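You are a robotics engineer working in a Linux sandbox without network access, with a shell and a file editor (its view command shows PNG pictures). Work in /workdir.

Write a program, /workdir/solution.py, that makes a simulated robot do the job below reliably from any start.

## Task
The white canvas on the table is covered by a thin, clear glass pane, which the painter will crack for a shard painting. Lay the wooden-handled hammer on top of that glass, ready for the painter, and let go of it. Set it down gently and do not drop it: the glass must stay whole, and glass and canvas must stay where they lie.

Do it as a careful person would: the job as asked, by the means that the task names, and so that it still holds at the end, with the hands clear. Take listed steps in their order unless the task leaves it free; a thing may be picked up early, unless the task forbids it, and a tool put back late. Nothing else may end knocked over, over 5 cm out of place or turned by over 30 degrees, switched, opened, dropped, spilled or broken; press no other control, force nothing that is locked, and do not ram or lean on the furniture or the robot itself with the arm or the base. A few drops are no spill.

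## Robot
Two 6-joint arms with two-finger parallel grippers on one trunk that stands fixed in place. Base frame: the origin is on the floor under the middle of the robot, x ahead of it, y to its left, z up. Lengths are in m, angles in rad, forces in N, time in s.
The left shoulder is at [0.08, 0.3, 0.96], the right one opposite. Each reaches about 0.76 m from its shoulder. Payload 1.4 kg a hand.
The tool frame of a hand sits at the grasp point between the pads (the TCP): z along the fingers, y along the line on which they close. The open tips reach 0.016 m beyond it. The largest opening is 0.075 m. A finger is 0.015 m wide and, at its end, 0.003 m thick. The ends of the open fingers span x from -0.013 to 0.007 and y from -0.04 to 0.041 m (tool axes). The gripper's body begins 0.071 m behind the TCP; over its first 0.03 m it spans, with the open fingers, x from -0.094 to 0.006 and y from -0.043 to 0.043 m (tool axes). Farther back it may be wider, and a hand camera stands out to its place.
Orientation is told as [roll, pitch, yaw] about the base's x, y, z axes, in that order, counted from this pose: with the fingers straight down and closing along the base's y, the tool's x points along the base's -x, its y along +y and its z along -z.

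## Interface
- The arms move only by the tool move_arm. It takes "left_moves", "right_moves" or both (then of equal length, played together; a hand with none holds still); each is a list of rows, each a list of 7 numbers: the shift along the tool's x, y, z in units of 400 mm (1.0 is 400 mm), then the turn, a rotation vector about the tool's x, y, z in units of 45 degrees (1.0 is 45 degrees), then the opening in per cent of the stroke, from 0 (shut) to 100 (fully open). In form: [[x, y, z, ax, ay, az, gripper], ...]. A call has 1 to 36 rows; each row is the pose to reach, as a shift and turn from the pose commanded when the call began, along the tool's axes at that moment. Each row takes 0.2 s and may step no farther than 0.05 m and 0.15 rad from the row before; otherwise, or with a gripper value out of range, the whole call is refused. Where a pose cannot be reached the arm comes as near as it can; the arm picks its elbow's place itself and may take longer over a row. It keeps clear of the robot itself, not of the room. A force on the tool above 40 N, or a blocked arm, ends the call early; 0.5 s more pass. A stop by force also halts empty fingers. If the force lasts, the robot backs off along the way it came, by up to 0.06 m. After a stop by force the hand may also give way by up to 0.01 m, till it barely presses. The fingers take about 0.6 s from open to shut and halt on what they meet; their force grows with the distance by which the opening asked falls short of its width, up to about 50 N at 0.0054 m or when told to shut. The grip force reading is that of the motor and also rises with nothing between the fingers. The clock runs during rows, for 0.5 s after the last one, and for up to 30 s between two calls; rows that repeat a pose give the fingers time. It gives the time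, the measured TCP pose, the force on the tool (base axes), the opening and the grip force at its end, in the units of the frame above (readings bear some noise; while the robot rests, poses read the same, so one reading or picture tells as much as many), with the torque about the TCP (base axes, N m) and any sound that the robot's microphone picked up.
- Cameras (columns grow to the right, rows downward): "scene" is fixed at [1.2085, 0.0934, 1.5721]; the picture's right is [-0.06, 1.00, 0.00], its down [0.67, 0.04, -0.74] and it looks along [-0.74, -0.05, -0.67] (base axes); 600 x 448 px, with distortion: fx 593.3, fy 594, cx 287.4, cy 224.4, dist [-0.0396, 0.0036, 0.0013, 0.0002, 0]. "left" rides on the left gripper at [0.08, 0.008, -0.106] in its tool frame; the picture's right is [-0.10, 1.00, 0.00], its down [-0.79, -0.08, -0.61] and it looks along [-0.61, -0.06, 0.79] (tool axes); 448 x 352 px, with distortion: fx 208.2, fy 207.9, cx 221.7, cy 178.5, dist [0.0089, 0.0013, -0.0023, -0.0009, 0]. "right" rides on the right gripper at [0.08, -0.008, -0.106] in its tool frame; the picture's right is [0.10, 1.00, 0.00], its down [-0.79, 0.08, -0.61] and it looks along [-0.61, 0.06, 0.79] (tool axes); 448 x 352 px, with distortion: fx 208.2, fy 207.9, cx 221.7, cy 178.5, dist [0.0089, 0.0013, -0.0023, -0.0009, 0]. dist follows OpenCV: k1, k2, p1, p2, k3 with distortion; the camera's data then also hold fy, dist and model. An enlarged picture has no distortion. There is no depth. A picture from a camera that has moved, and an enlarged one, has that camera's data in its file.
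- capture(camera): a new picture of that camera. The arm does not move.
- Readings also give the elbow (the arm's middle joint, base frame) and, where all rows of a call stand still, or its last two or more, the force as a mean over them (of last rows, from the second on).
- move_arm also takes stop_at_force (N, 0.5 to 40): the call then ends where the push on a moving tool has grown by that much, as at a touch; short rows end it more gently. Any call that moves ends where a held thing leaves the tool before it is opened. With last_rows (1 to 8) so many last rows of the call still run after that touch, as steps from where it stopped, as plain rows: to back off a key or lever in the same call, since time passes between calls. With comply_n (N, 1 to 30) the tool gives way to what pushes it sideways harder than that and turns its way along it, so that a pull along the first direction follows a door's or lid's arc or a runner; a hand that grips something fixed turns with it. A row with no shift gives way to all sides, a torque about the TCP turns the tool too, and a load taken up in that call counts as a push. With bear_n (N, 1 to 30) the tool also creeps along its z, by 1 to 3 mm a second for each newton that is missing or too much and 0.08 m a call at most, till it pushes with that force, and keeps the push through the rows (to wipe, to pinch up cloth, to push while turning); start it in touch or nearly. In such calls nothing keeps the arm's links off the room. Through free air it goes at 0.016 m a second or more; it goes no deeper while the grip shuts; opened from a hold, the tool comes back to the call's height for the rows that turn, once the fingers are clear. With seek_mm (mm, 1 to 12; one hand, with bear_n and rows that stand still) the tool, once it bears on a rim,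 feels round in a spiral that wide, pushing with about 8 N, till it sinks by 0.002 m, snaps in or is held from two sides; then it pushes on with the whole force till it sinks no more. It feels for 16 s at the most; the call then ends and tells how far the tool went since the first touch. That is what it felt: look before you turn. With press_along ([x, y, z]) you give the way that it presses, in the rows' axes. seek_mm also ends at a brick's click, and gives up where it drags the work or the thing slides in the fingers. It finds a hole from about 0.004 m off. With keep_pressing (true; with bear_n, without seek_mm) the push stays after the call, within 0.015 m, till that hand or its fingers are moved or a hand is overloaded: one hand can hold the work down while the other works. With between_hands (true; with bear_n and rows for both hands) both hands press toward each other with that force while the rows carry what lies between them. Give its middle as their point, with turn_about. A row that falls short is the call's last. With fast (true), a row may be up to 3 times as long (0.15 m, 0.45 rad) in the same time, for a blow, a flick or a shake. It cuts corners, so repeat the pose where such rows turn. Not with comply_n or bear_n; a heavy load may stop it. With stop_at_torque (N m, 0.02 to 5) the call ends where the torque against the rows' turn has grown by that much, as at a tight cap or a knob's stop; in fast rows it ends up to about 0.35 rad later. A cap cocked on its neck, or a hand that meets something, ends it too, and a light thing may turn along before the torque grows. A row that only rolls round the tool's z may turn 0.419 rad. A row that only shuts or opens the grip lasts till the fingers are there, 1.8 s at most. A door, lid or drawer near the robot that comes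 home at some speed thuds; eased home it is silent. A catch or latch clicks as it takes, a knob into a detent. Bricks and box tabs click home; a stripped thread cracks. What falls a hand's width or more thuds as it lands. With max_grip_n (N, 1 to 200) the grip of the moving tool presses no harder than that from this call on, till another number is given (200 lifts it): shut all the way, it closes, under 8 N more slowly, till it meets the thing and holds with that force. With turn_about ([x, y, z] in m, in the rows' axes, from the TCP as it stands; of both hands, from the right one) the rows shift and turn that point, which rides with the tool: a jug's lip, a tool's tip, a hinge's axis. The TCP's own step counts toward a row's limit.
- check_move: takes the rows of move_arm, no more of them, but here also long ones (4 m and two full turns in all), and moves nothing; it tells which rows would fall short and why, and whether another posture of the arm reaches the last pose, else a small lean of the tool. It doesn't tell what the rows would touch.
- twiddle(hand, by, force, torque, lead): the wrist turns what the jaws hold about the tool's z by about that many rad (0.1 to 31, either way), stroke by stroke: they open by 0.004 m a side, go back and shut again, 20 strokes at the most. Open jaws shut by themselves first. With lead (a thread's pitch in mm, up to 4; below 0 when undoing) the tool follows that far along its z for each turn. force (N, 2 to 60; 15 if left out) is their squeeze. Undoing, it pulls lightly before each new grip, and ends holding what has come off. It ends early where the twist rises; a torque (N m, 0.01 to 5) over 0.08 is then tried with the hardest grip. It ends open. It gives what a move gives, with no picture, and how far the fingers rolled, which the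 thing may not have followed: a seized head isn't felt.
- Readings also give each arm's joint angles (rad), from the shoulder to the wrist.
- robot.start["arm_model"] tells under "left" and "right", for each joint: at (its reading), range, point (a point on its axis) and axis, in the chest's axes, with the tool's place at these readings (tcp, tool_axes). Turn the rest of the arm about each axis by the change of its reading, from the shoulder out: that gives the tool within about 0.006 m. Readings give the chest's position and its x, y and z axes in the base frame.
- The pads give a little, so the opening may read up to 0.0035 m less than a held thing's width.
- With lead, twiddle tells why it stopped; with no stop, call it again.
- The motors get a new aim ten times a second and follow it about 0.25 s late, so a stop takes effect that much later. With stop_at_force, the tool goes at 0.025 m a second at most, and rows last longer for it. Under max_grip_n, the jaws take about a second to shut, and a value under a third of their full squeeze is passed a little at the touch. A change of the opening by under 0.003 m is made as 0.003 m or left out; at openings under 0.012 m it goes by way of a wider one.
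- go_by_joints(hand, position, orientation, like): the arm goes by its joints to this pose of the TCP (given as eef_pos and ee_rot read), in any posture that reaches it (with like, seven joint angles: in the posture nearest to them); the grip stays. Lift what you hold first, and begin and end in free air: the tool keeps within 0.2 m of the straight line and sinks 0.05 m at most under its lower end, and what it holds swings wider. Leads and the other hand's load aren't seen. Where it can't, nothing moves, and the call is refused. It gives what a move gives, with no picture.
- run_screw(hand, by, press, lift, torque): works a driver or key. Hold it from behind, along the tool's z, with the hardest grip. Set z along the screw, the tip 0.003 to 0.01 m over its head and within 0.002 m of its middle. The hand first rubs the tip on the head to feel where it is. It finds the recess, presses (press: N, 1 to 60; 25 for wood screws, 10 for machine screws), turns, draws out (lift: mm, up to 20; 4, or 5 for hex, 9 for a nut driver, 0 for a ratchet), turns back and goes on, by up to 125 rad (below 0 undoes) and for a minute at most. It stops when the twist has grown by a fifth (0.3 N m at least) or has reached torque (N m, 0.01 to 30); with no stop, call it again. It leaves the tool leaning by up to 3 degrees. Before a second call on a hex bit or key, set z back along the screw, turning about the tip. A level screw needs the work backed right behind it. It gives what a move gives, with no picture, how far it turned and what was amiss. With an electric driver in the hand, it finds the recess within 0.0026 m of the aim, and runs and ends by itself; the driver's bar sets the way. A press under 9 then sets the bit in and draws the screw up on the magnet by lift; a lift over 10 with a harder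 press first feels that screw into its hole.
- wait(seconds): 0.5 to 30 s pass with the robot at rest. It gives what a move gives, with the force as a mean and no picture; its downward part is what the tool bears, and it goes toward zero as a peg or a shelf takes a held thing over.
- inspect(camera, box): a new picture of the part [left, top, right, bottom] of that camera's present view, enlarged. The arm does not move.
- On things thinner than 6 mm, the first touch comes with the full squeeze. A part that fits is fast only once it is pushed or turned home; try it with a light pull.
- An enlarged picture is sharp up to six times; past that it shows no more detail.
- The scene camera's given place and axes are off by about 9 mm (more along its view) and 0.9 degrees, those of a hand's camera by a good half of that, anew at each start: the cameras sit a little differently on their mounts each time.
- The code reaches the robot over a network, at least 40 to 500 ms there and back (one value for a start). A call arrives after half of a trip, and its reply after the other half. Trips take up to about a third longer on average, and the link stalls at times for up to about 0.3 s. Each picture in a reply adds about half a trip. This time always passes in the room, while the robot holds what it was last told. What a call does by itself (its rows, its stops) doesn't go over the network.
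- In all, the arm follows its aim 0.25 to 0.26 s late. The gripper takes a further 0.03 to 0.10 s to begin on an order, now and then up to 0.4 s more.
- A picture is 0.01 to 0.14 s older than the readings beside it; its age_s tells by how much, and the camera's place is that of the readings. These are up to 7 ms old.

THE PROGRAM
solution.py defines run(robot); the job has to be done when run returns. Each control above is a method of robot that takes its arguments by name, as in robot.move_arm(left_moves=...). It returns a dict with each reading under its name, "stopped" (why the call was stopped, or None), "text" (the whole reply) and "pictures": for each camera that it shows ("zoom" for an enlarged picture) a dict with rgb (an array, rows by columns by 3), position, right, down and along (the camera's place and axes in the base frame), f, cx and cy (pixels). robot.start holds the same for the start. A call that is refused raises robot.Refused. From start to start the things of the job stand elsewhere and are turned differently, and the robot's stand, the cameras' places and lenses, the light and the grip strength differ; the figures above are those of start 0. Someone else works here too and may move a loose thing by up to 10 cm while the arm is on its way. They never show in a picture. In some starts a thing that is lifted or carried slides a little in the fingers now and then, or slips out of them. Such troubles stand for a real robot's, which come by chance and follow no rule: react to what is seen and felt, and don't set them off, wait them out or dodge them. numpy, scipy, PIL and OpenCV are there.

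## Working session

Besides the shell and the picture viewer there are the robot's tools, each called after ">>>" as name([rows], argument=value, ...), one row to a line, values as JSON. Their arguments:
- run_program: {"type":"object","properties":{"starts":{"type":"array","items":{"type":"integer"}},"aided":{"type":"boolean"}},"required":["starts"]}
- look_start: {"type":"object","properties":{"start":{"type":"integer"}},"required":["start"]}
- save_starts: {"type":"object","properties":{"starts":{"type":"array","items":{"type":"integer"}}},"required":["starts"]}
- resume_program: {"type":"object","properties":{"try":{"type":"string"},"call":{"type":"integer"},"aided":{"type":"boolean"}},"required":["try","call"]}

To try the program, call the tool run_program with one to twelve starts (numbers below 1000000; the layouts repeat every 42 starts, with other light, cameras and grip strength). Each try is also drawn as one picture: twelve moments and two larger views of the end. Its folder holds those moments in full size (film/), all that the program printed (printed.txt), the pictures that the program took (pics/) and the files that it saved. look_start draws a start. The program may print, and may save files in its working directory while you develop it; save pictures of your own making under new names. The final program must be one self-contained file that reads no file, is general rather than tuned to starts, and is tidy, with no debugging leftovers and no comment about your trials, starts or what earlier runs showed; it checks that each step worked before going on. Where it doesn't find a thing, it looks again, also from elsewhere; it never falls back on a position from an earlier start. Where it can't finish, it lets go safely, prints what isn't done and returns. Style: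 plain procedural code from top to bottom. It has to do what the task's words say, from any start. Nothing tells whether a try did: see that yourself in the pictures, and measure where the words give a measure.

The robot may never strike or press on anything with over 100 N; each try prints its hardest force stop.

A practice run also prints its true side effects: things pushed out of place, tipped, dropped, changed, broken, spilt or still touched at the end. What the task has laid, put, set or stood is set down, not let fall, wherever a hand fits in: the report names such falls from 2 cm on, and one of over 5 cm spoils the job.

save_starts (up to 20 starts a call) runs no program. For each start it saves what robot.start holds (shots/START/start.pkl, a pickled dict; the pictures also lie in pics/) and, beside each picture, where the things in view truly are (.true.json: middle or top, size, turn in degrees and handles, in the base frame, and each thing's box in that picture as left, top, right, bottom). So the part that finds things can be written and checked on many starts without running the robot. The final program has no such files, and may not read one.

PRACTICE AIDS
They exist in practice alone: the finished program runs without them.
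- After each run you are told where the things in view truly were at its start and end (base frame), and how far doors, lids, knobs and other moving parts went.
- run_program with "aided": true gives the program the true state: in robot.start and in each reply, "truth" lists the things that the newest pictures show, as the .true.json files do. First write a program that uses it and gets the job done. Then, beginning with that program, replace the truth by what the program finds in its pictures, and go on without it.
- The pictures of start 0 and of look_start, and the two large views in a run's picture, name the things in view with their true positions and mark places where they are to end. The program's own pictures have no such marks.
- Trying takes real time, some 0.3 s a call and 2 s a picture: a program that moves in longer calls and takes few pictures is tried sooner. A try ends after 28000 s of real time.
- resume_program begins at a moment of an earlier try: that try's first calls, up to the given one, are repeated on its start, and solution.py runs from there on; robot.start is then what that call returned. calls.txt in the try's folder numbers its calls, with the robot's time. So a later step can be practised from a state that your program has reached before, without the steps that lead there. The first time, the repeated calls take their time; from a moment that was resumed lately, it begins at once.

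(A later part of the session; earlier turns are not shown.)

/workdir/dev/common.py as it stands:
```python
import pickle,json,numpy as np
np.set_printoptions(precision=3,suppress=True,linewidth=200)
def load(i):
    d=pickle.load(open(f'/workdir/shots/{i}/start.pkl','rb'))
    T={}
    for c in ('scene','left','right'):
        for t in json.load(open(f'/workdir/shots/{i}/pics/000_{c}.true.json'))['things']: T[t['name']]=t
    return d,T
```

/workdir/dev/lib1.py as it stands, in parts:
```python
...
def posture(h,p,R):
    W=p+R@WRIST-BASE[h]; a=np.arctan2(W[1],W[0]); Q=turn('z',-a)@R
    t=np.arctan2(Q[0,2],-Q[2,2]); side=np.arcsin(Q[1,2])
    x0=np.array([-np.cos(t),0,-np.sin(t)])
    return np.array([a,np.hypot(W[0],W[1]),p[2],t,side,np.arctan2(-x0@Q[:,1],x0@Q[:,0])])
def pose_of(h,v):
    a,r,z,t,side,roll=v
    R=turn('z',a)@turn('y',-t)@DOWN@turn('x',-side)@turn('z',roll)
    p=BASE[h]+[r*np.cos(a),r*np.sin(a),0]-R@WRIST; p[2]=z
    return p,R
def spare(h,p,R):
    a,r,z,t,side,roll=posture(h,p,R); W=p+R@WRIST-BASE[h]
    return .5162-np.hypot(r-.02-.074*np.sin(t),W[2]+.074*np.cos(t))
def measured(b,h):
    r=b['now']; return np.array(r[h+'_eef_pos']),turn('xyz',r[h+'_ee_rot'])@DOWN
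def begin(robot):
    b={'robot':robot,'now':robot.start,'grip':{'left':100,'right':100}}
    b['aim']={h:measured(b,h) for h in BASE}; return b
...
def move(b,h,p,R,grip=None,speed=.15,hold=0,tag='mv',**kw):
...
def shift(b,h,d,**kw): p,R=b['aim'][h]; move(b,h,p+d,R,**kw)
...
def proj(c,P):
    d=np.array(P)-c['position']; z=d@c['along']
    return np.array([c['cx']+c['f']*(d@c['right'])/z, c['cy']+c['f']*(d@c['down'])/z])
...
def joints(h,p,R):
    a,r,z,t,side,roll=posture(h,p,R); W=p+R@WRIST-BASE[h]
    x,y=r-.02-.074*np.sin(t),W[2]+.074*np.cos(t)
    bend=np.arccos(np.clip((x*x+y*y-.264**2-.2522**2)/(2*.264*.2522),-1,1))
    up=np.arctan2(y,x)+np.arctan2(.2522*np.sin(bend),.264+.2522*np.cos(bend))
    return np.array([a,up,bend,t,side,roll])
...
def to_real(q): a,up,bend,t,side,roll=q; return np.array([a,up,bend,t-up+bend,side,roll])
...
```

View /workdir/pics/hov0.png

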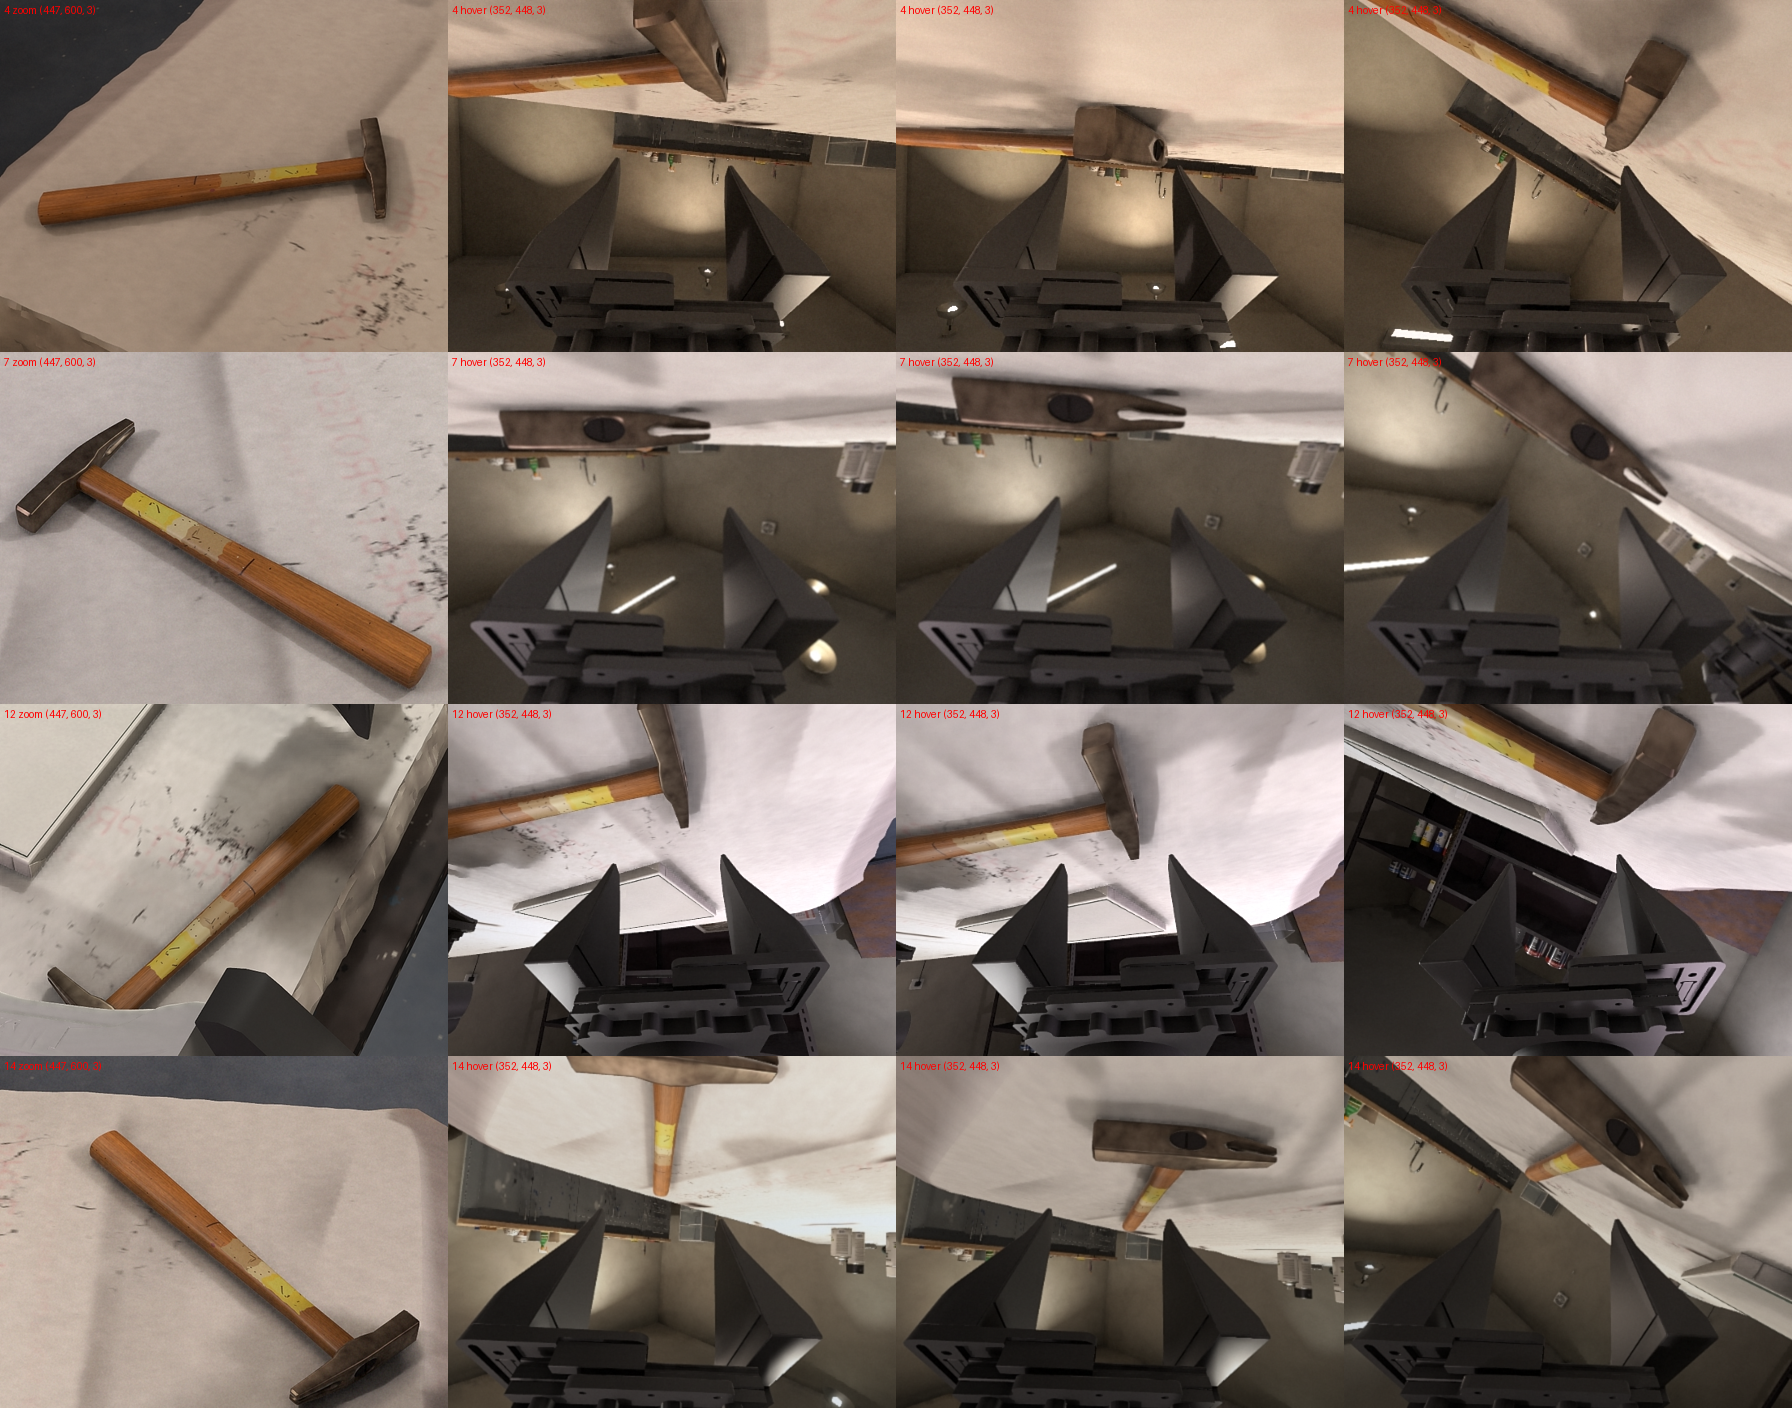

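```bash
cd /workdir; cat dev/lib1.py > solution.py; cat >> solution.py <<'E'
def run(robot):
    b=begin(robot); rng=np.random.default_rng(1); log=[]
    print({k:[ (np.round(j['at'],3),np.round(j['range'],3)) for j in v['joints']] if 'joints' in v else v for k,v in robot.start['arm_model'].items() if k=='right'})
    for h in ('right',):
        shift(b,h,.14*UP,tag=None)
        v=np.array([0,.5,1.03,.6,0,0.])
        for k in range(70):
            big=k%7==0
            while True:
                if big: w=np.array([rng.uniform(-.3,.4),rng.uniform(.35,.58),rng.uniform(1.0,1.06),rng.uniform(0.1,.9),rng.uniform(-.5,.5),rng.uniform(-.8,.8)])
                else: w=v+rng.normal(size=6)*np.array([.03,.015,.015,.03,.04,.05])*rng.choice([.3,1,2])
                p,R=pose_of(h,w)
                if spare(h,p,R)>.01 and w[2]>.99: break
            v=w; move(b,h,p,R,tag=None,hold=int(k%2)*2)
            r=b['now']; log.append(dict(h=h,aim=b['aim'][h],meas=measured(b,h),q=r[h+'_joint angles'],F=r[h+'_ft_force'],T=r[h+'_wrist_torque'],stop=r['stopped'],t=r['time_s']))
    pickle.dump(log,open('log.pkl','wb'))
E
```

```text
(no output)
```

>>> run_program(starts=[0,2,3], aided=true)

```text
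start 0: the program ran to its end; ended at 110 s after 71 calls; force stops 0; side effects: none; picture: runs/015_start0/film.png
truly, at the start (base frame, m): tack hammer middle [0.621, -0.107, 0.87], turned 112.0 degrees; glass pane middle [0.561, 0.23, 0.881], turned 90.0 degrees; white canvas middle [0.561, 0.23, 0.87], turned 90.0 degrees
truly, at the end (base frame, m): tack hammer middle [0.621, -0.107, 0.87], turned 112.0 degrees; glass pane middle [0.561, 0.23, 0.881], turned 90.0 degrees; white canvas middle [0.561, 0.23, 0.87], turned 90.0 degrees
{'right': {'at': [0.00384, 0.4667, 0.0, 1.62944, 1.04179, 1.57725, -0.00576], 'range': [[-2.58309, 3.01942], [-1.53589, 2.05949], [0.0, 0.0], [0.03491, 3.05433], [-1.53589, 1.53589], [0.03491, 3.10669], [-2.05949, 2.05949]], 'point': [[0.06, -0.3, -0.0409], [0.08, -0.2999, 0.0], [0.08, -0.2999, 0.0], [0.1988, -0.2995, 0.2358], [0.4408, -0.2985, 0.1648], [0.4806, -0.2984, 0.0909], [0.4412, -0.2988, 0.0555]], 'axis': [[0.0, 0.0, 1.0], [-0.0038, 1.0, 0.0], [0.0, 0.0, 0.0], [-0.0038, 1.0, 0.0], [-0.0038, 1.0, 0.0], [-1.0, -0.0038, -0.0036], [0.0036, -0.0064, -1.0]], 'slides': [False, False, False, False, False, False, False], 'tcp': [0.3977, -0.3, -0.0757], 'tool_axes': [[-1.0, -0.0096, -0.0035], [-0.0095, 0.9999, -0.0064], [0.0036, -0.0064, -1.0]]}}

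start 2: the program ran to its end; ended at 107 s after 71 calls; force stops 0; side effects: none; picture: runs/015_start2/film.png
truly, at the start (base frame, m): tack hammer middle [0.9, -0.065, 0.87], turned -65.0 degrees; glass pane middle [0.538, 0.28, 0.881], turned 90.0 degrees; white canvas middle [0.538, 0.28, 0.87], turned 90.0 degrees
truly, at the end (base frame, m): tack hammer middle [0.9, -0.065, 0.87], turned -65.0 degrees; glass pane middle [0.538, 0.28, 0.881], turned 90.0 degrees; white canvas middle [0.538, 0.28, 0.87], turned 90.0 degrees
{'right': {'at': [0.00384, 0.46688, 0.0, 1.62892, 1.04353, 1.57778, -0.00454], 'range': [[-2.58309, 3.01942], [-1.53589, 2.05949], [0.0, 0.0], [0.03491, 3.05433], [-1.53589, 1.53589], [0.03491, 3.10669], [-2.05949, 2.05949]], 'point': [[0.06, -0.3, -0.0409], [0.08, -0.2999, 0.0], [0.08, -0.2999, 0.0], [0.1988, -0.2995, 0.2358], [0.4409, -0.2985, 0.1649], [0.4806, -0.2984, 0.091], [0.4412, -0.2988, 0.0556]], 'axis': [[0.0, 0.0, 1.0], [-0.0038, 1.0, 0.0], [0.0, 0.0, 0.0], [-0.0038, 1.0, 0.0], [-0.0038, 1.0, 0.0], [-1.0, -0.0038, -0.0023], [0.0024, -0.007, -1.0]], 'slides': [False, False, False, False, False, False, False], 'tcp': [0.3975, -0.3001, -0.0755], 'tool_axes': [[-1.0, -0.0082, -0.0023], [-0.0082, 0.9999, -0.007], [0.0024, -0.007, -1.0]]}}

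start 3: the program ran to its end; ended at 121 s after 71 calls; force stops 0; side effects: none; picture: runs/015_start3/film.png
truly, at the start (base frame, m): tack hammer middle [0.795, -0.082, 0.87], turned -61.0 degrees; glass pane middle [0.42, 0.046, 0.881], turned 90.0 degrees; white canvas middle [0.42, 0.046, 0.87], turned 90.0 degrees
truly, at the end (base frame, m): tack hammer middle [0.795, -0.082, 0.87], turned -61.0 degrees; glass pane middle [0.42, 0.046, 0.881], turned 90.0 degrees; white canvas middle [0.42, 0.046, 0.87], turned 90.0 degrees
{'right': {'at': [0.00454, 0.46635, 0.0, 1.62769, 1.03917, 1.57656, -0.00419], 'range': [[-2.58309, 3.01942], [-1.53589, 2.05949], [0.0, 0.0], [0.03491, 3.05433], [-1.53589, 1.53589], [0.03491, 3.10669], [-2.05949, 2.05949]], 'point': [[0.06, -0.3, -0.0409], [0.08, -0.2999, 0.0], [0.08, -0.2999, 0.0], [0.1987, -0.2993, 0.2358], [0.4409, -0.2982, 0.1654], [0.481, -0.2981, 0.0917], [0.4418, -0.2984, 0.0561]], 'axis': [[0.0, 0.0, 1.0], [-0.0046, 1.0, 0.0], [0.0, 0.0, 0.0], [-0.0046, 1.0, 0.0], [-0.0046, 1.0, 0.0], [-1.0, -0.0046, -0.0085], [0.0085, -0.0057, -0.9999]], 'slides': [False, False, False, False, False, False, False], 'tcp': [0.3989, -0.2996, -0.0753], 'tool_axes': [[-0.9999, -0.0089, -0.0084], [-0.0088, 0.9999, -0.0058], [0.0085, -0.0057, -0.9999]]}}
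```

```bash
cd /workdir; cat > /tmp/fr.py <<'E'
import sys; sys.path.insert(0,'dev')
from lib1 import *
import matplotlib; matplotlib.use('Agg'); import matplotlib.pyplot as plt
fig,ax=plt.subplots(3,6,figsize=(21,11))
for r,s in enumerate((0,2,3)):
    L=pickle.load(open(f'runs/015_start{s}/log.pkl','rb'))
    qc=np.array([to_real(joints('right',*e['aim'])) for e in L]); qm=np.array([to_real(joints('right',*e['meas'])) for e in L])
    d=qc[1:]-qm[:-1]; e=(qc-qm)[1:]
    for j in range(6):
        ax[r,j].scatter(np.clip(d[:,j],-.15,.15),e[:,j],c=np.arange(1,70)%2,cmap='coolwarm'); ax[r,j].grid(); ax[r,j].set_title(f'{s} j{j+1}')
    q=np.array([e['q'] for e in L])[:,[0,1,3,4,5,6]]
    print(s,(q-qm*[1,-1,1,-1,1,1]).mean(0),(q-qm*[1,-1,1,-1,1,1]).std(0))
plt.tight_layout(); plt.savefig('pics/fr.png',dpi=85)
E
python3 /tmp/fr.py
```

```text
Traceback (most recent call last):
  File "/tmp/fr.py", line 3, in <module>
    import matplotlib; matplotlib.use('Agg'); import matplotlib.pyplot as plt
    ^^^^^^^^^^^^^^^^^
ModuleNotFoundError: No module named 'matplotlib'
```

View /workdir/pics/fr.png

```text
The path /workdir/pics/fr.png does not exist. Please provide a valid path.
```

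```bash
cd /workdir; cat > dev/plot.py <<'E'
import numpy as np, cv2
def panel(x,y,c=None,title='',W=330,H=280,line=False):
    im=np.full((H,W,3),255,np.uint8); x=np.array(x,float); y=np.array(y,float)
    x0,x1,y0,y1=x.min(),x.max()+1e-9,y.min(),y.max()+1e-9
    X=lambda v:int(20+(v-x0)/(x1-x0)*(W-40)); Y=lambda v:int(H-25-(v-y0)/(y1-y0)*(H-55))
    cv2.line(im,(X(0),0),(X(0),H),(200,200,200)); cv2.line(im,(0,Y(0)),(W,Y(0)),(200,200,200))
    for i in range(len(x)):
        col=[(200,0,0),(0,0,220),(0,150,0),(0,150,200)][int(c[i])%4] if c is not None else (0,0,0)
        cv2.circle(im,(X(x[i]),Y(y[i])),2,col,-1)
    cv2.putText(im,f'{title} y[{y0:.3f},{y1:.3f}]',(4,14),0,.45,(0,0,0)); cv2.putText(im,f'x[{x0:.3f},{x1:.3f}]',(4,H-6),0,.45,(0,0,0))
    cv2.rectangle(im,(0,0),(W-1,H-1),(0,0,0)); return im
E
cat > /tmp/fr.py <<'E'
import sys; sys.path.insert(0,'dev')
from lib1 import *
from plot import panel
rows=[]
for r,s in enumerate((0,2,3)):
    L=pickle.load(open(f'runs/015_start{s}/log.pkl','rb'))
    qc=np.array([to_real(joints('right',*e['aim'])) for e in L]); qm=np.array([to_real(joints('right',*e['meas'])) for e in L])
    d=qc[1:]-qm[:-1]; e=(qc-qm)[1:]
    rows.append(np.hstack([panel(np.clip(d[:,j],-.15,.15),e[:,j],np.arange(1,70)%2,f'{s} j{j+1}') for j in range(6)]))
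    q=np.array([e['q'] for e in L])[:,[0,1,3,4,5,6]]
    print(s,(q-qm*[1,-1,1,1,1,1]).mean(0),(q-qm*[1,-1,1,1,1,1]).std(0))
cv2.imwrite('pics/fr.png',np.vstack(rows))
E
python3 /tmp/fr.py
```

```text
0 [-0.0002  1.5728  0.2374  0.6791  1.4371 -0.0002] [0.0009 0.0011 0.0021 0.7448 0.5408 0.0009]
2 [ 0.      1.5729  0.2376  0.6657  1.4404 -0.0002] [0.0008 0.001  0.0019 0.744  0.5385 0.001 ]
3 [-0.0001  1.5729  0.2377  0.6858  1.4423 -0.0001] [0.0009 0.0013 0.0022 0.7402 0.5403 0.0009]
```

View /workdir/pics/fr.png

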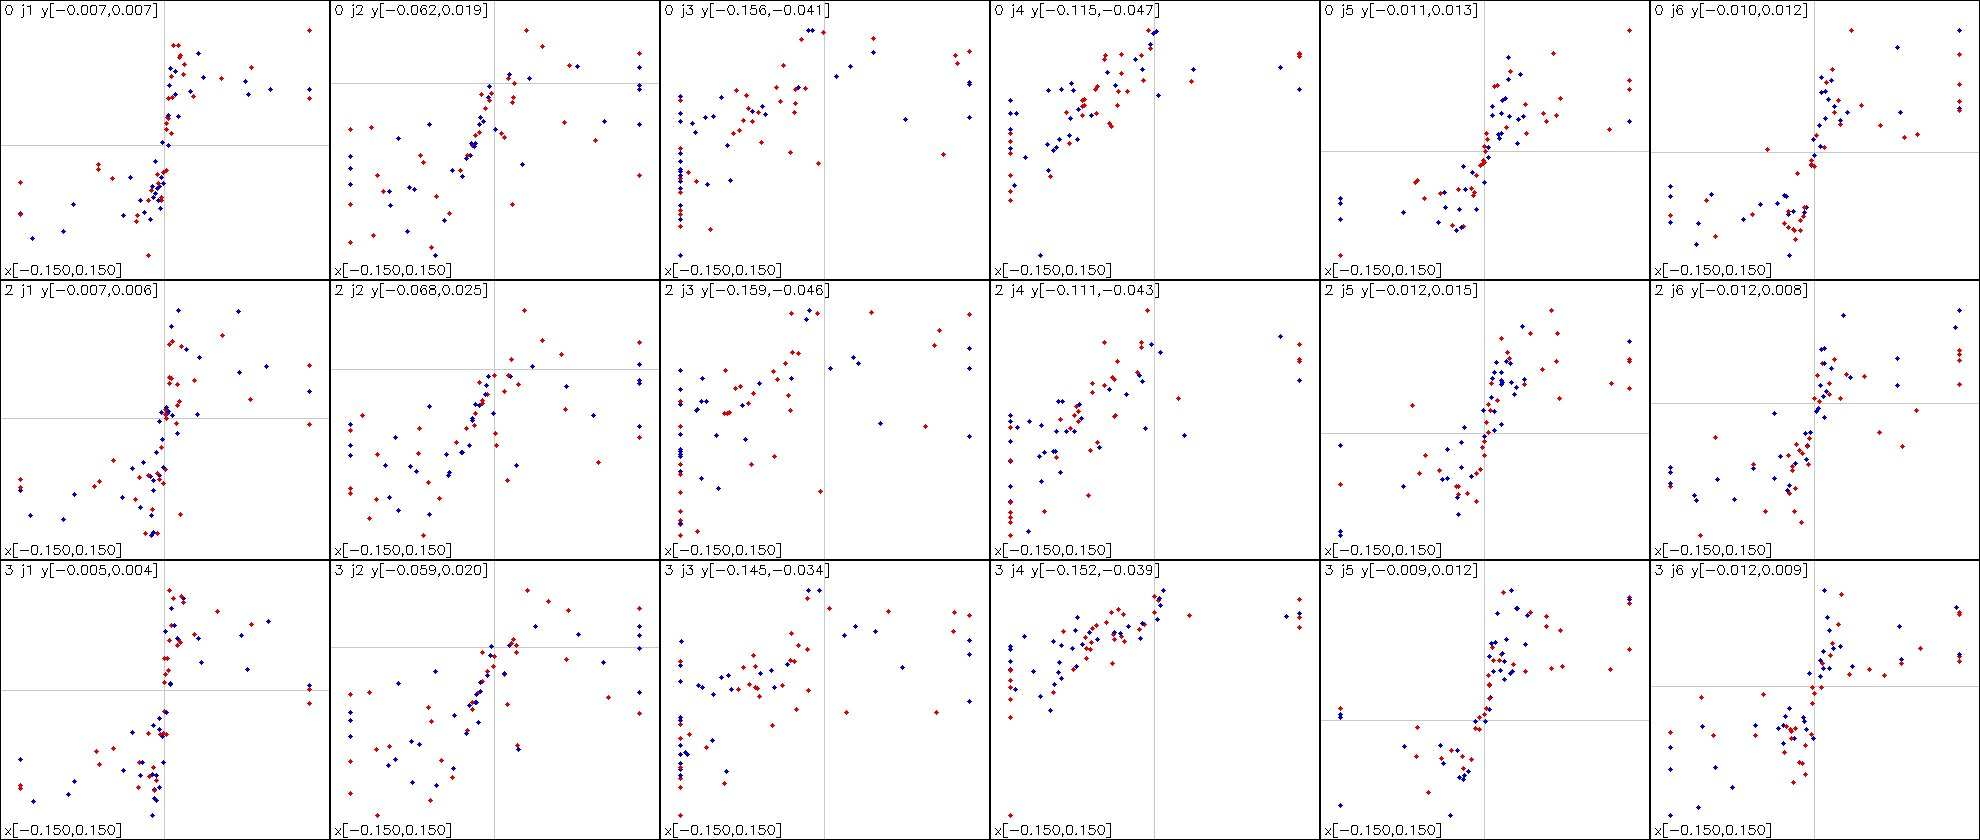

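```bash
cd /workdir; cat > /tmp/fr2.py <<'E'
import sys; sys.path.insert(0,'dev')
from lib1 import *
s=0
L=pickle.load(open(f'runs/015_start{s}/log.pkl','rb'))
for e in L[:45]:
    vc,vm=posture('right',*e['aim']),posture('right',*e['meas'])
    print(vc.round(3),((vc-vm)*1000).round(0), np.round(e['q'],2)[[1,3,4]], e['F'])
E
python3 /tmp/fr2.py; head -5 runs/015_start0/calls.txt | cut -c1-600
```

```text
[-0.158  0.41   1.045  0.324 -0.015  0.769] [-5.  3. 12.  1. -2.  9.] [0.49 1.   1.32] [-5.2, 1.2, -2.0]
[-0.182  0.402  1.044  0.321 -0.012  0.772] [-5. -2. 19.  9. -0.  7.] [0.47 1.07 1.3 ] [5.3, -0.3, 3.0]
[-0.192  0.4    1.053  0.326 -0.004  0.765] [-5. -1. 19. 11.  5. -0.] [0.46 1.04 1.32] [5.8, -1.3, 2.4]
[-0.241  0.403  1.055  0.29  -0.032  0.761] [ -2.   5.   9. -20.  -8.  -1.] [0.48 0.97 1.39] [-4.6, 1.4, -1.8]
[-0.247  0.406  1.056  0.259  0.016  0.85 ] [ -3.   3.  12. -10.   4.   4.] [0.51 0.92 1.44] [-0.4, 0.4, -0.4]
[-0.228  0.381  1.078  0.229  0.086  0.743] [ 6. -1. 17.  1.  4. -8.] [0.45 0.95 1.52] [5.0, -2.2, 3.6]
[-0.229  0.343  1.069  0.232  0.108  0.645] [ 4. -1. 16. 12.  4. -4.] [0.26 1.24 1.42] [7.2, -3.2, 5.3]
[0.285 0.415 1.013 0.611 0.305 0.742] [  3.   3.   8. -13.   7.   2.] [0.38 1.43 0.71] [0.2, -0.4, 1.6]
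[0.293 0.433 1.008 0.587 0.335 0.755] [  3.   3.  14. -13.   8.   5.] [0.46 1.36 0.73] [-6.6, -1.5, -3.8]
[0.272 0.389 1.005 0.56  0.397 0.774] [-7. -1. 18.  8. 11.  5.] [0.31 1.6  0.68] [3.8, 1.1, 2.5]
[0.174 0.353 1.032 0.601 0.346 0.774] [-6. -2. 16. -0. -6.  3.] [0.16 1.68 0.7 ] [3.2, 1.3, -0.7]
[0.178 0.357 1.033 0.6   0.343 0.79 ] [-2.  2. 16. -3. -3.  8.] [0.16 1.67 0.71] [-2.5, -0.6, -2.8]
[0.043 0.353 1.034 0.515 0.369 0.725] [-6.  3. 17. -2.  8. -5.] [0.16 1.64 0.82] [-4.9, 1.9, -3.6]
[0.036 0.373 1.07  0.538 0.299 0.573] [ -3.   4.  13. -10.  -5.  -6.] [0.25 1.35 1.  ] [-4.3, 0.8, -3.2]
[-0.13   0.409  1.004  0.306  0.263  0.317] [ -4.   3.  10. -11.  -4.  -7.] [0.44 1.26 1.12] [-6.5, 1.8, -3.1]
[-0.129  0.409  0.994  0.32   0.222  0.35 ] [-4.  2. 11. -9. -5.  3.] [0.44 1.3  1.07] [1.0, -0.3, 0.4]
[-0.22   0.335  1.012  0.473  0.142  0.225] [-4. -0. 17.  9. -7. -9.] [0.12 1.68 0.88] [3.3, -0.8, 1.5]
[-0.215  0.332  1.01   0.47   0.148  0.219] [-2. -1. 16.  6.  1. -8.] [0.11 1.69 0.88] [3.8, -0.6, 2.6]
[-0.226  0.306  1.     0.413  0.149  0.106] [-3. -2. 15. -4.  2. -7.] [0.02 1.8  0.9 ] [5.6, -1.7, 1.2]
[-0.291  0.35   0.999  0.41   0.19   0.064] [-2.  3. 14. -8.  2.  0.] [0.17 1.64 0.91] [-3.5, 2.9, -2.5]
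[-0.299  0.348  1.006  0.399  0.191  0.032] [-1.  2. 15. -2.  0. -4.] [0.17 1.61 0.95] [-5.0, 2.7, -3.4]
[ 0.053  0.354  1.03   0.877 -0.215  0.397] [  7.  -0.  16.   6. -11.   7.] [0.1  1.8  0.36] [3.8, -0.6, 1.1]
[ 0.072  0.374  1.037  0.882 -0.252  0.541] [  3.   4.  13. -11.  -8.  12.] [0.16 1.72 0.37] [-5.0, -0.9, -3.4]
[ 0.098  0.357  1.025  0.885 -0.314  0.549] [ 3. -2. 17. 11. -3.  4.] [0.12 1.82 0.33] [3.8, -0.8, 1.6]
[ 0.109  0.361  1.013  0.885 -0.333  0.566] [  2.   2.   7. -11.  -2.   5.] [0.12 1.84 0.28] [-0.7, -0.7, 1.3]
[ 0.111  0.363  1.008  0.902 -0.309  0.55 ] [  3.   2.   8. -11.   3.  -6.] [0.13 1.86 0.24] [0.0, 0.2, 0.8]
[ 0.105  0.363  1.003  0.918 -0.321  0.545] [ 0.  2.  9. -8. -6. -6.] [0.14 1.89 0.19] [0.4, 0.3, 3.3]
[ 0.12   0.353  0.999  0.901 -0.326  0.487] [ 6. -2. 15. -2. -5. -6.] [0.12 1.93 0.18] [4.3, 0.3, 0.3]
[ 0.366  0.386  1.031  0.215  0.217 -0.358] [  4.   4.  13. -10.   3.  -3.] [0.39 1.2  1.33] [-2.0, -1.0, -1.1]
[ 0.365  0.383  1.028  0.204  0.224 -0.375] [ 2.  1. 14. -5.  7. -9.] [0.39 1.21 1.34] [0.5, -0.4, 1.8]
[ 0.32   0.393  1.04   0.18   0.062 -0.333] [-5.  3. 13. -5. -6.  4.] [0.45 1.06 1.44] [1.6, 0.1, 0.3]
[ 0.308  0.397  1.037  0.17   0.063 -0.336] [-4.  3. 13. -4. -1.  2.] [0.47 1.04 1.45] [-4.1, -0.5, -2.2]
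[ 0.31   0.39   1.045  0.164  0.045 -0.326] [-2. -2. 20.  8. -4.  3.] [0.47 1.04 1.47] [2.5, 0.3, -0.1]
[ 0.319  0.384  1.044  0.172  0.015 -0.292] [ 3. -1. 17.  7. -8. 12.] [0.44 1.07 1.46] [4.5, 0.6, 2.2]
[ 0.291  0.358  1.047  0.198 -0.003 -0.379] [-4. -1. 17.  6. -6. -7.] [0.32 1.24 1.39] [5.3, 2.7, 3.7]
[-0.218  0.376  1.028  0.174  0.132  0.186] [-2.  3. 12. -7.  2. 10.] [0.36 1.25 1.35] [-3.7, 1.3, -1.9]
[-0.213  0.38   1.026  0.171  0.138  0.173] [-0.  3. 14. -5.  4. -1.] [0.37 1.24 1.35] [-5.3, 1.4, -3.3]
[-0.209  0.381  1.023  0.159  0.135  0.159] [  2.   3.  12. -11.   2.  -7.] [0.38 1.24 1.35] [-3.3, 1.1, -1.8]
[-0.204  0.393  1.025  0.166  0.104  0.193] [ 5.  4. 14. -8. -9.  3.] [0.43 1.17 1.37] [-10.2, 2.0, -5.6]
[-0.151  0.388  1.016  0.162  0.084  0.158] [ 4. -2. 18. 11. -4. -7.] [0.43 1.22 1.34] [3.2, -1.3, 1.1]
[-0.16   0.409  1.016  0.171  0.122  0.143] [-4.  4. 13. -9.  1. -6.] [0.5  1.1  1.36] [-11.3, 2.0, -5.7]
[-0.147  0.407  1.012  0.168  0.121  0.122] [ 6.  1. 13. -1. -1. -8.] [0.5  1.11 1.36] [2.6, 0.0, 2.0]
[-0.044  0.363  1.038  0.137 -0.432 -0.672] [ 4. -1. 17.  8. -7. -4.] [0.33 1.37 1.31] [5.7, 0.3, 3.2]
[-0.046  0.359  1.034  0.136 -0.438 -0.658] [ 1. -1. 18. 10. -4.  0.] [0.31 1.42 1.29] [4.7, 0.0, 1.5]
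[-0.012  0.359  1.041  0.095 -0.412 -0.66 ] [ 6.  2. 15. -1.  6.  1.] [0.31 1.38 1.36] [0.6, 1.9, -0.3]
1 2.0 s move_arm
2 5.6 s move_arm
3 6.9 s move_arm
4 7.7 s move_arm
5 9.2 s move_arm
```

```bash
cd /workdir
cat > /tmp/rect.py <<'E'
import sys; sys.path.insert(0,'dev')
from lib1 import *
def project(c,P):
    d=P-c['position']; z=d@c['along']; x=d@c['right']/z; y=d@c['down']/z
    k=c.get('dist'); 
    if k is not None:
        r2=x*x+y*y; g=1+k[0]*r2+k[1]*r2*r2
        x,y=x*g+2*k[2]*x*y+k[3]*(r2+2*x*x),y*g+k[2]*(r2+2*y*y)+2*k[3]*x*y
    return np.stack([c['cx']+c['f']*x,c['cy']+c.get('fy',c['f'])*y],-1)
out=[]
for s in (4,7,14,28,31,34,37,42):
    D=pickle.load(open(f'runs/014_start{s}/data.pkl','rb')); e=D[0]; c=e['pic']
    t=[t for t in e['truth'] if t['name']=='tack hammer'][0]; a=np.radians(t['yaw']-90); u=np.array([np.cos(a),np.sin(a),0]); n=np.cross(UP,u)
    S,N=np.meshgrid(np.arange(-.2,.2,.0004),np.arange(.1,-.1,-.0004))
    P=np.array(t['centre'])+S[...,None]*u+N[...,None]*n; uv=project(c,P).astype(np.float32)
    im=cv2.remap(c['rgb'],uv[...,0],uv[...,1],cv2.INTER_CUBIC)
    v=c['position']-t['centre']; 
    for k in range(0,1000,50): cv2.line(im,(k,0),(k,8),(255,0,0))
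    for k in range(0,500,50): cv2.line(im,(0,k),(8,k),(255,0,0))
    cv2.putText(im,f"{s} cam {v@u:.2f} {v@n:.2f} {v[2]:.2f}",(10,30),0,.7,(255,0,0),2); out.append(im)
cv2.imwrite('pics/rect.png',np.vstack([np.hstack(out[i:i+2]) for i in range(0,8,2)])[...,::-1])
print({k:v for k,v in c.items() if k!='rgb'})
E
python3 /tmp/rect.py
```

```text
{'position': array([ 0.9169, -0.3024,  1.7093]), 'right': array([0.667 , 0.7451, 0.    ]), 'down': array([ 0.6341, -0.5676, -0.5252]), 'along': array([-0.3913,  0.3503, -0.851 ]), 'f': 1309.3, 'cx': 378.3, 'cy': 15.9, 'age_s': 0.075}
```

View /workdir/pics/rect.png

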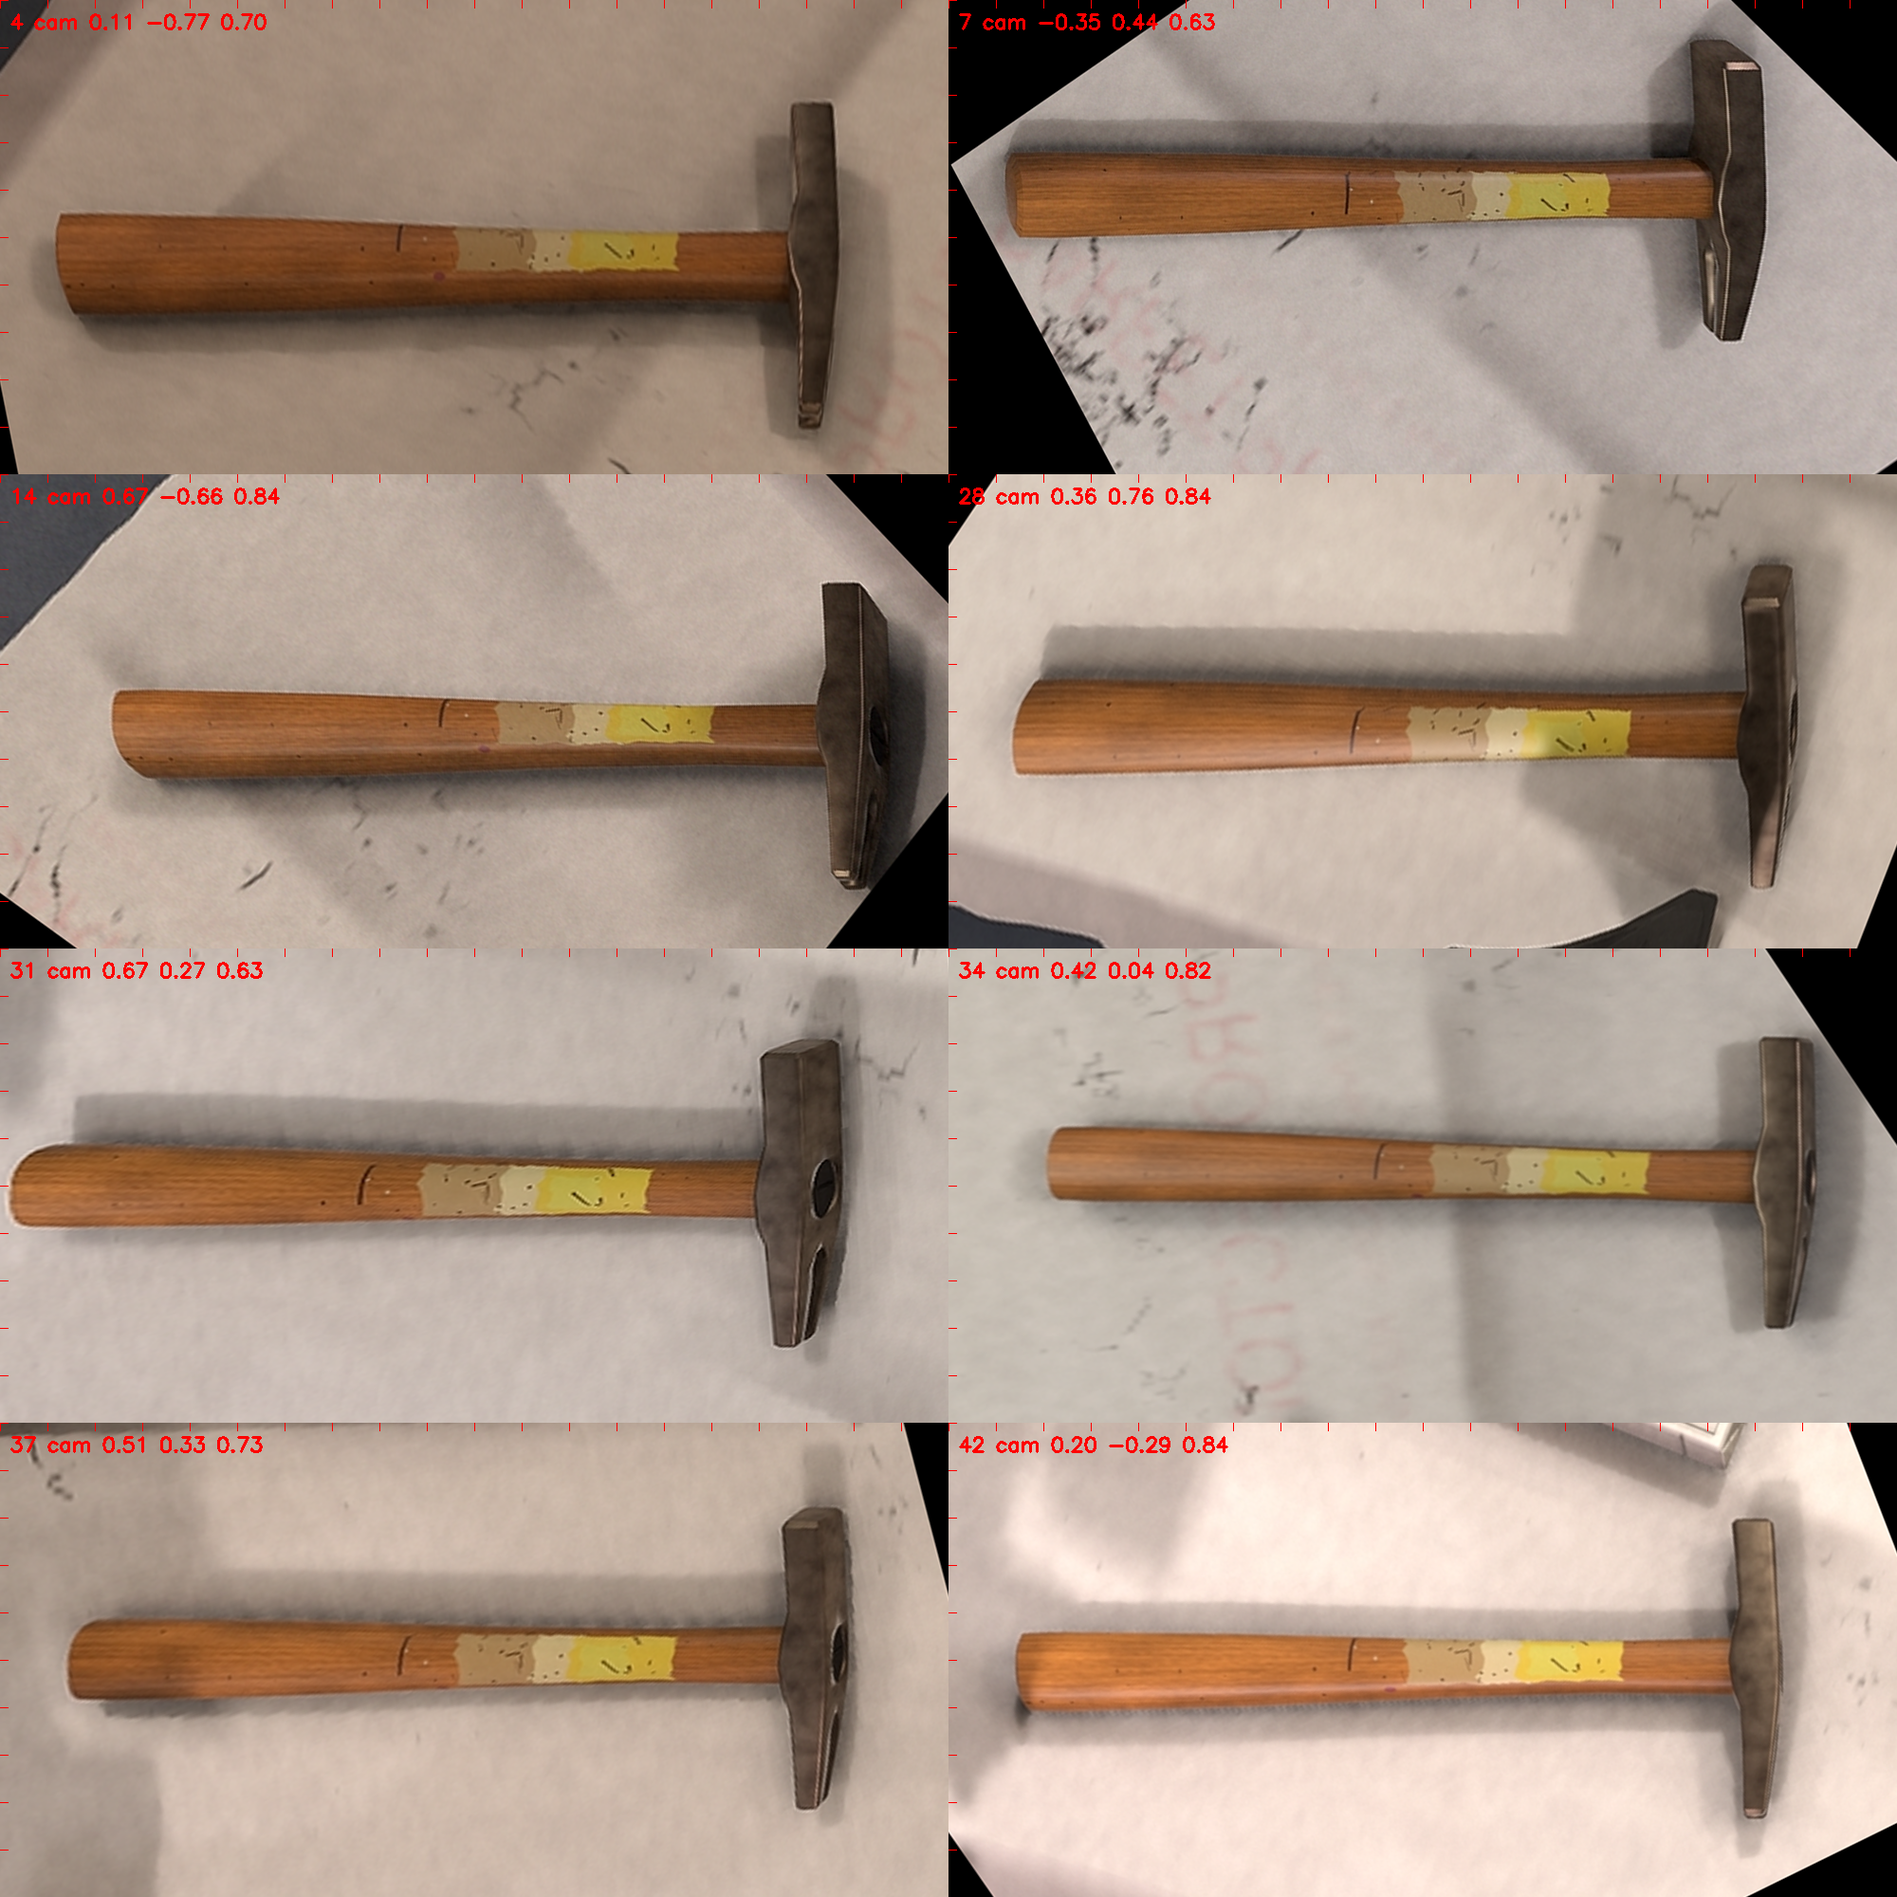

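```bash
cd /workdir; cat > /tmp/rect2.py <<'E'
import sys; sys.path.insert(0,'dev')
from lib1 import *
from common import load
exec(open('/tmp/rect.py').read().split('out=[]')[0])
out=[]
for s in (0,22,24,29,32,11,25,28):
    d,T=load(s); c=d['pictures']['scene']
    X,Y=np.meshgrid(np.arange(.15,1.2,.0025),np.arange(-.7,.7,.0025),indexing='ij')
    P=np.stack([X,Y,X*0+.882],-1); uv=project(c,P).astype(np.float32)
    im=cv2.remap(c['rgb'],uv[...,0],uv[...,1],cv2.INTER_CUBIC)
    g=np.log(im.astype(np.float32).mean(2)+8); h=np.clip((g-cv2.GaussianBlur(g,(0,0),3))*1500+128,0,255).astype(np.uint8)
    cv2.putText(im,f"{s} {c['position'].round(2)}",(10,30),0,.7,(255,0,0),2); out.append(np.hstack([im,np.dstack([h]*3)]))
cv2.imwrite('pics/rect.png',np.vstack([np.hstack(out[i:i+2]) for i in range(0,8,2)])[...,::-1])
print(np.array([load(i)[0]['pictures']['scene']['position'] for i in range(60)]).round(2).T)
E
python3 /tmp/rect2.py
```

```text
[[ 1.21  1.39  1.49  1.18  1.41  1.09  1.28  1.46  1.33  1.28  0.93  0.    0.13  0.97  0.15  1.24  1.25  1.29  1.2   1.05  1.35  1.56  0.15  1.41  0.21  1.1   1.14  1.18  0.4   0.16  1.36  1.3
   0.01  0.27  0.79  1.01  0.13  1.14  1.15  0.18  1.32  0.97  0.92  1.37  1.47  1.18  1.38  1.2  -0.15  1.47  1.44  1.46  1.28  1.39  0.18  1.68  0.88  0.11  1.18  1.31]
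 [ 0.09  0.1  -0.07  0.27  0.16 -0.22  0.47 -0.22 -0.6   0.19  0.66  0.9   0.51  0.59  0.55  0.57 -0.42 -0.32 -0.47  0.34 -0.76  0.64  0.55 -0.2   0.4  -0.62  0.6   0.24 -0.6  -0.65 -0.11  0.29
  -0.52  0.52 -0.49  0.45 -0.42  0.23  0.03 -0.61  0.31  0.25 -0.3  -0.02  0.02 -0.79 -0.46  0.35 -0.76  0.15 -0.5   0.1   0.08  0.47 -0.47 -0.29  0.75  0.89 -0.75 -0.29]
 [ 1.57  1.5   1.48  1.64  1.57  1.74  1.49  1.5   1.59  1.76  1.61  1.93  1.67  1.71  1.71  1.48  1.48  1.48  1.57  1.79  1.77  1.65  1.65  1.49  1.72  1.65  1.65  1.59  1.71  1.67  1.51  1.5
   1.73  1.65  1.69  1.66  1.8   1.6   1.61  1.76  1.6   1.84  1.71  1.49  1.54  1.8   1.58  1.51  1.84  1.51  1.53  1.57  1.46  1.51  1.78  1.64  1.7   1.91  1.87  1.49]]
```

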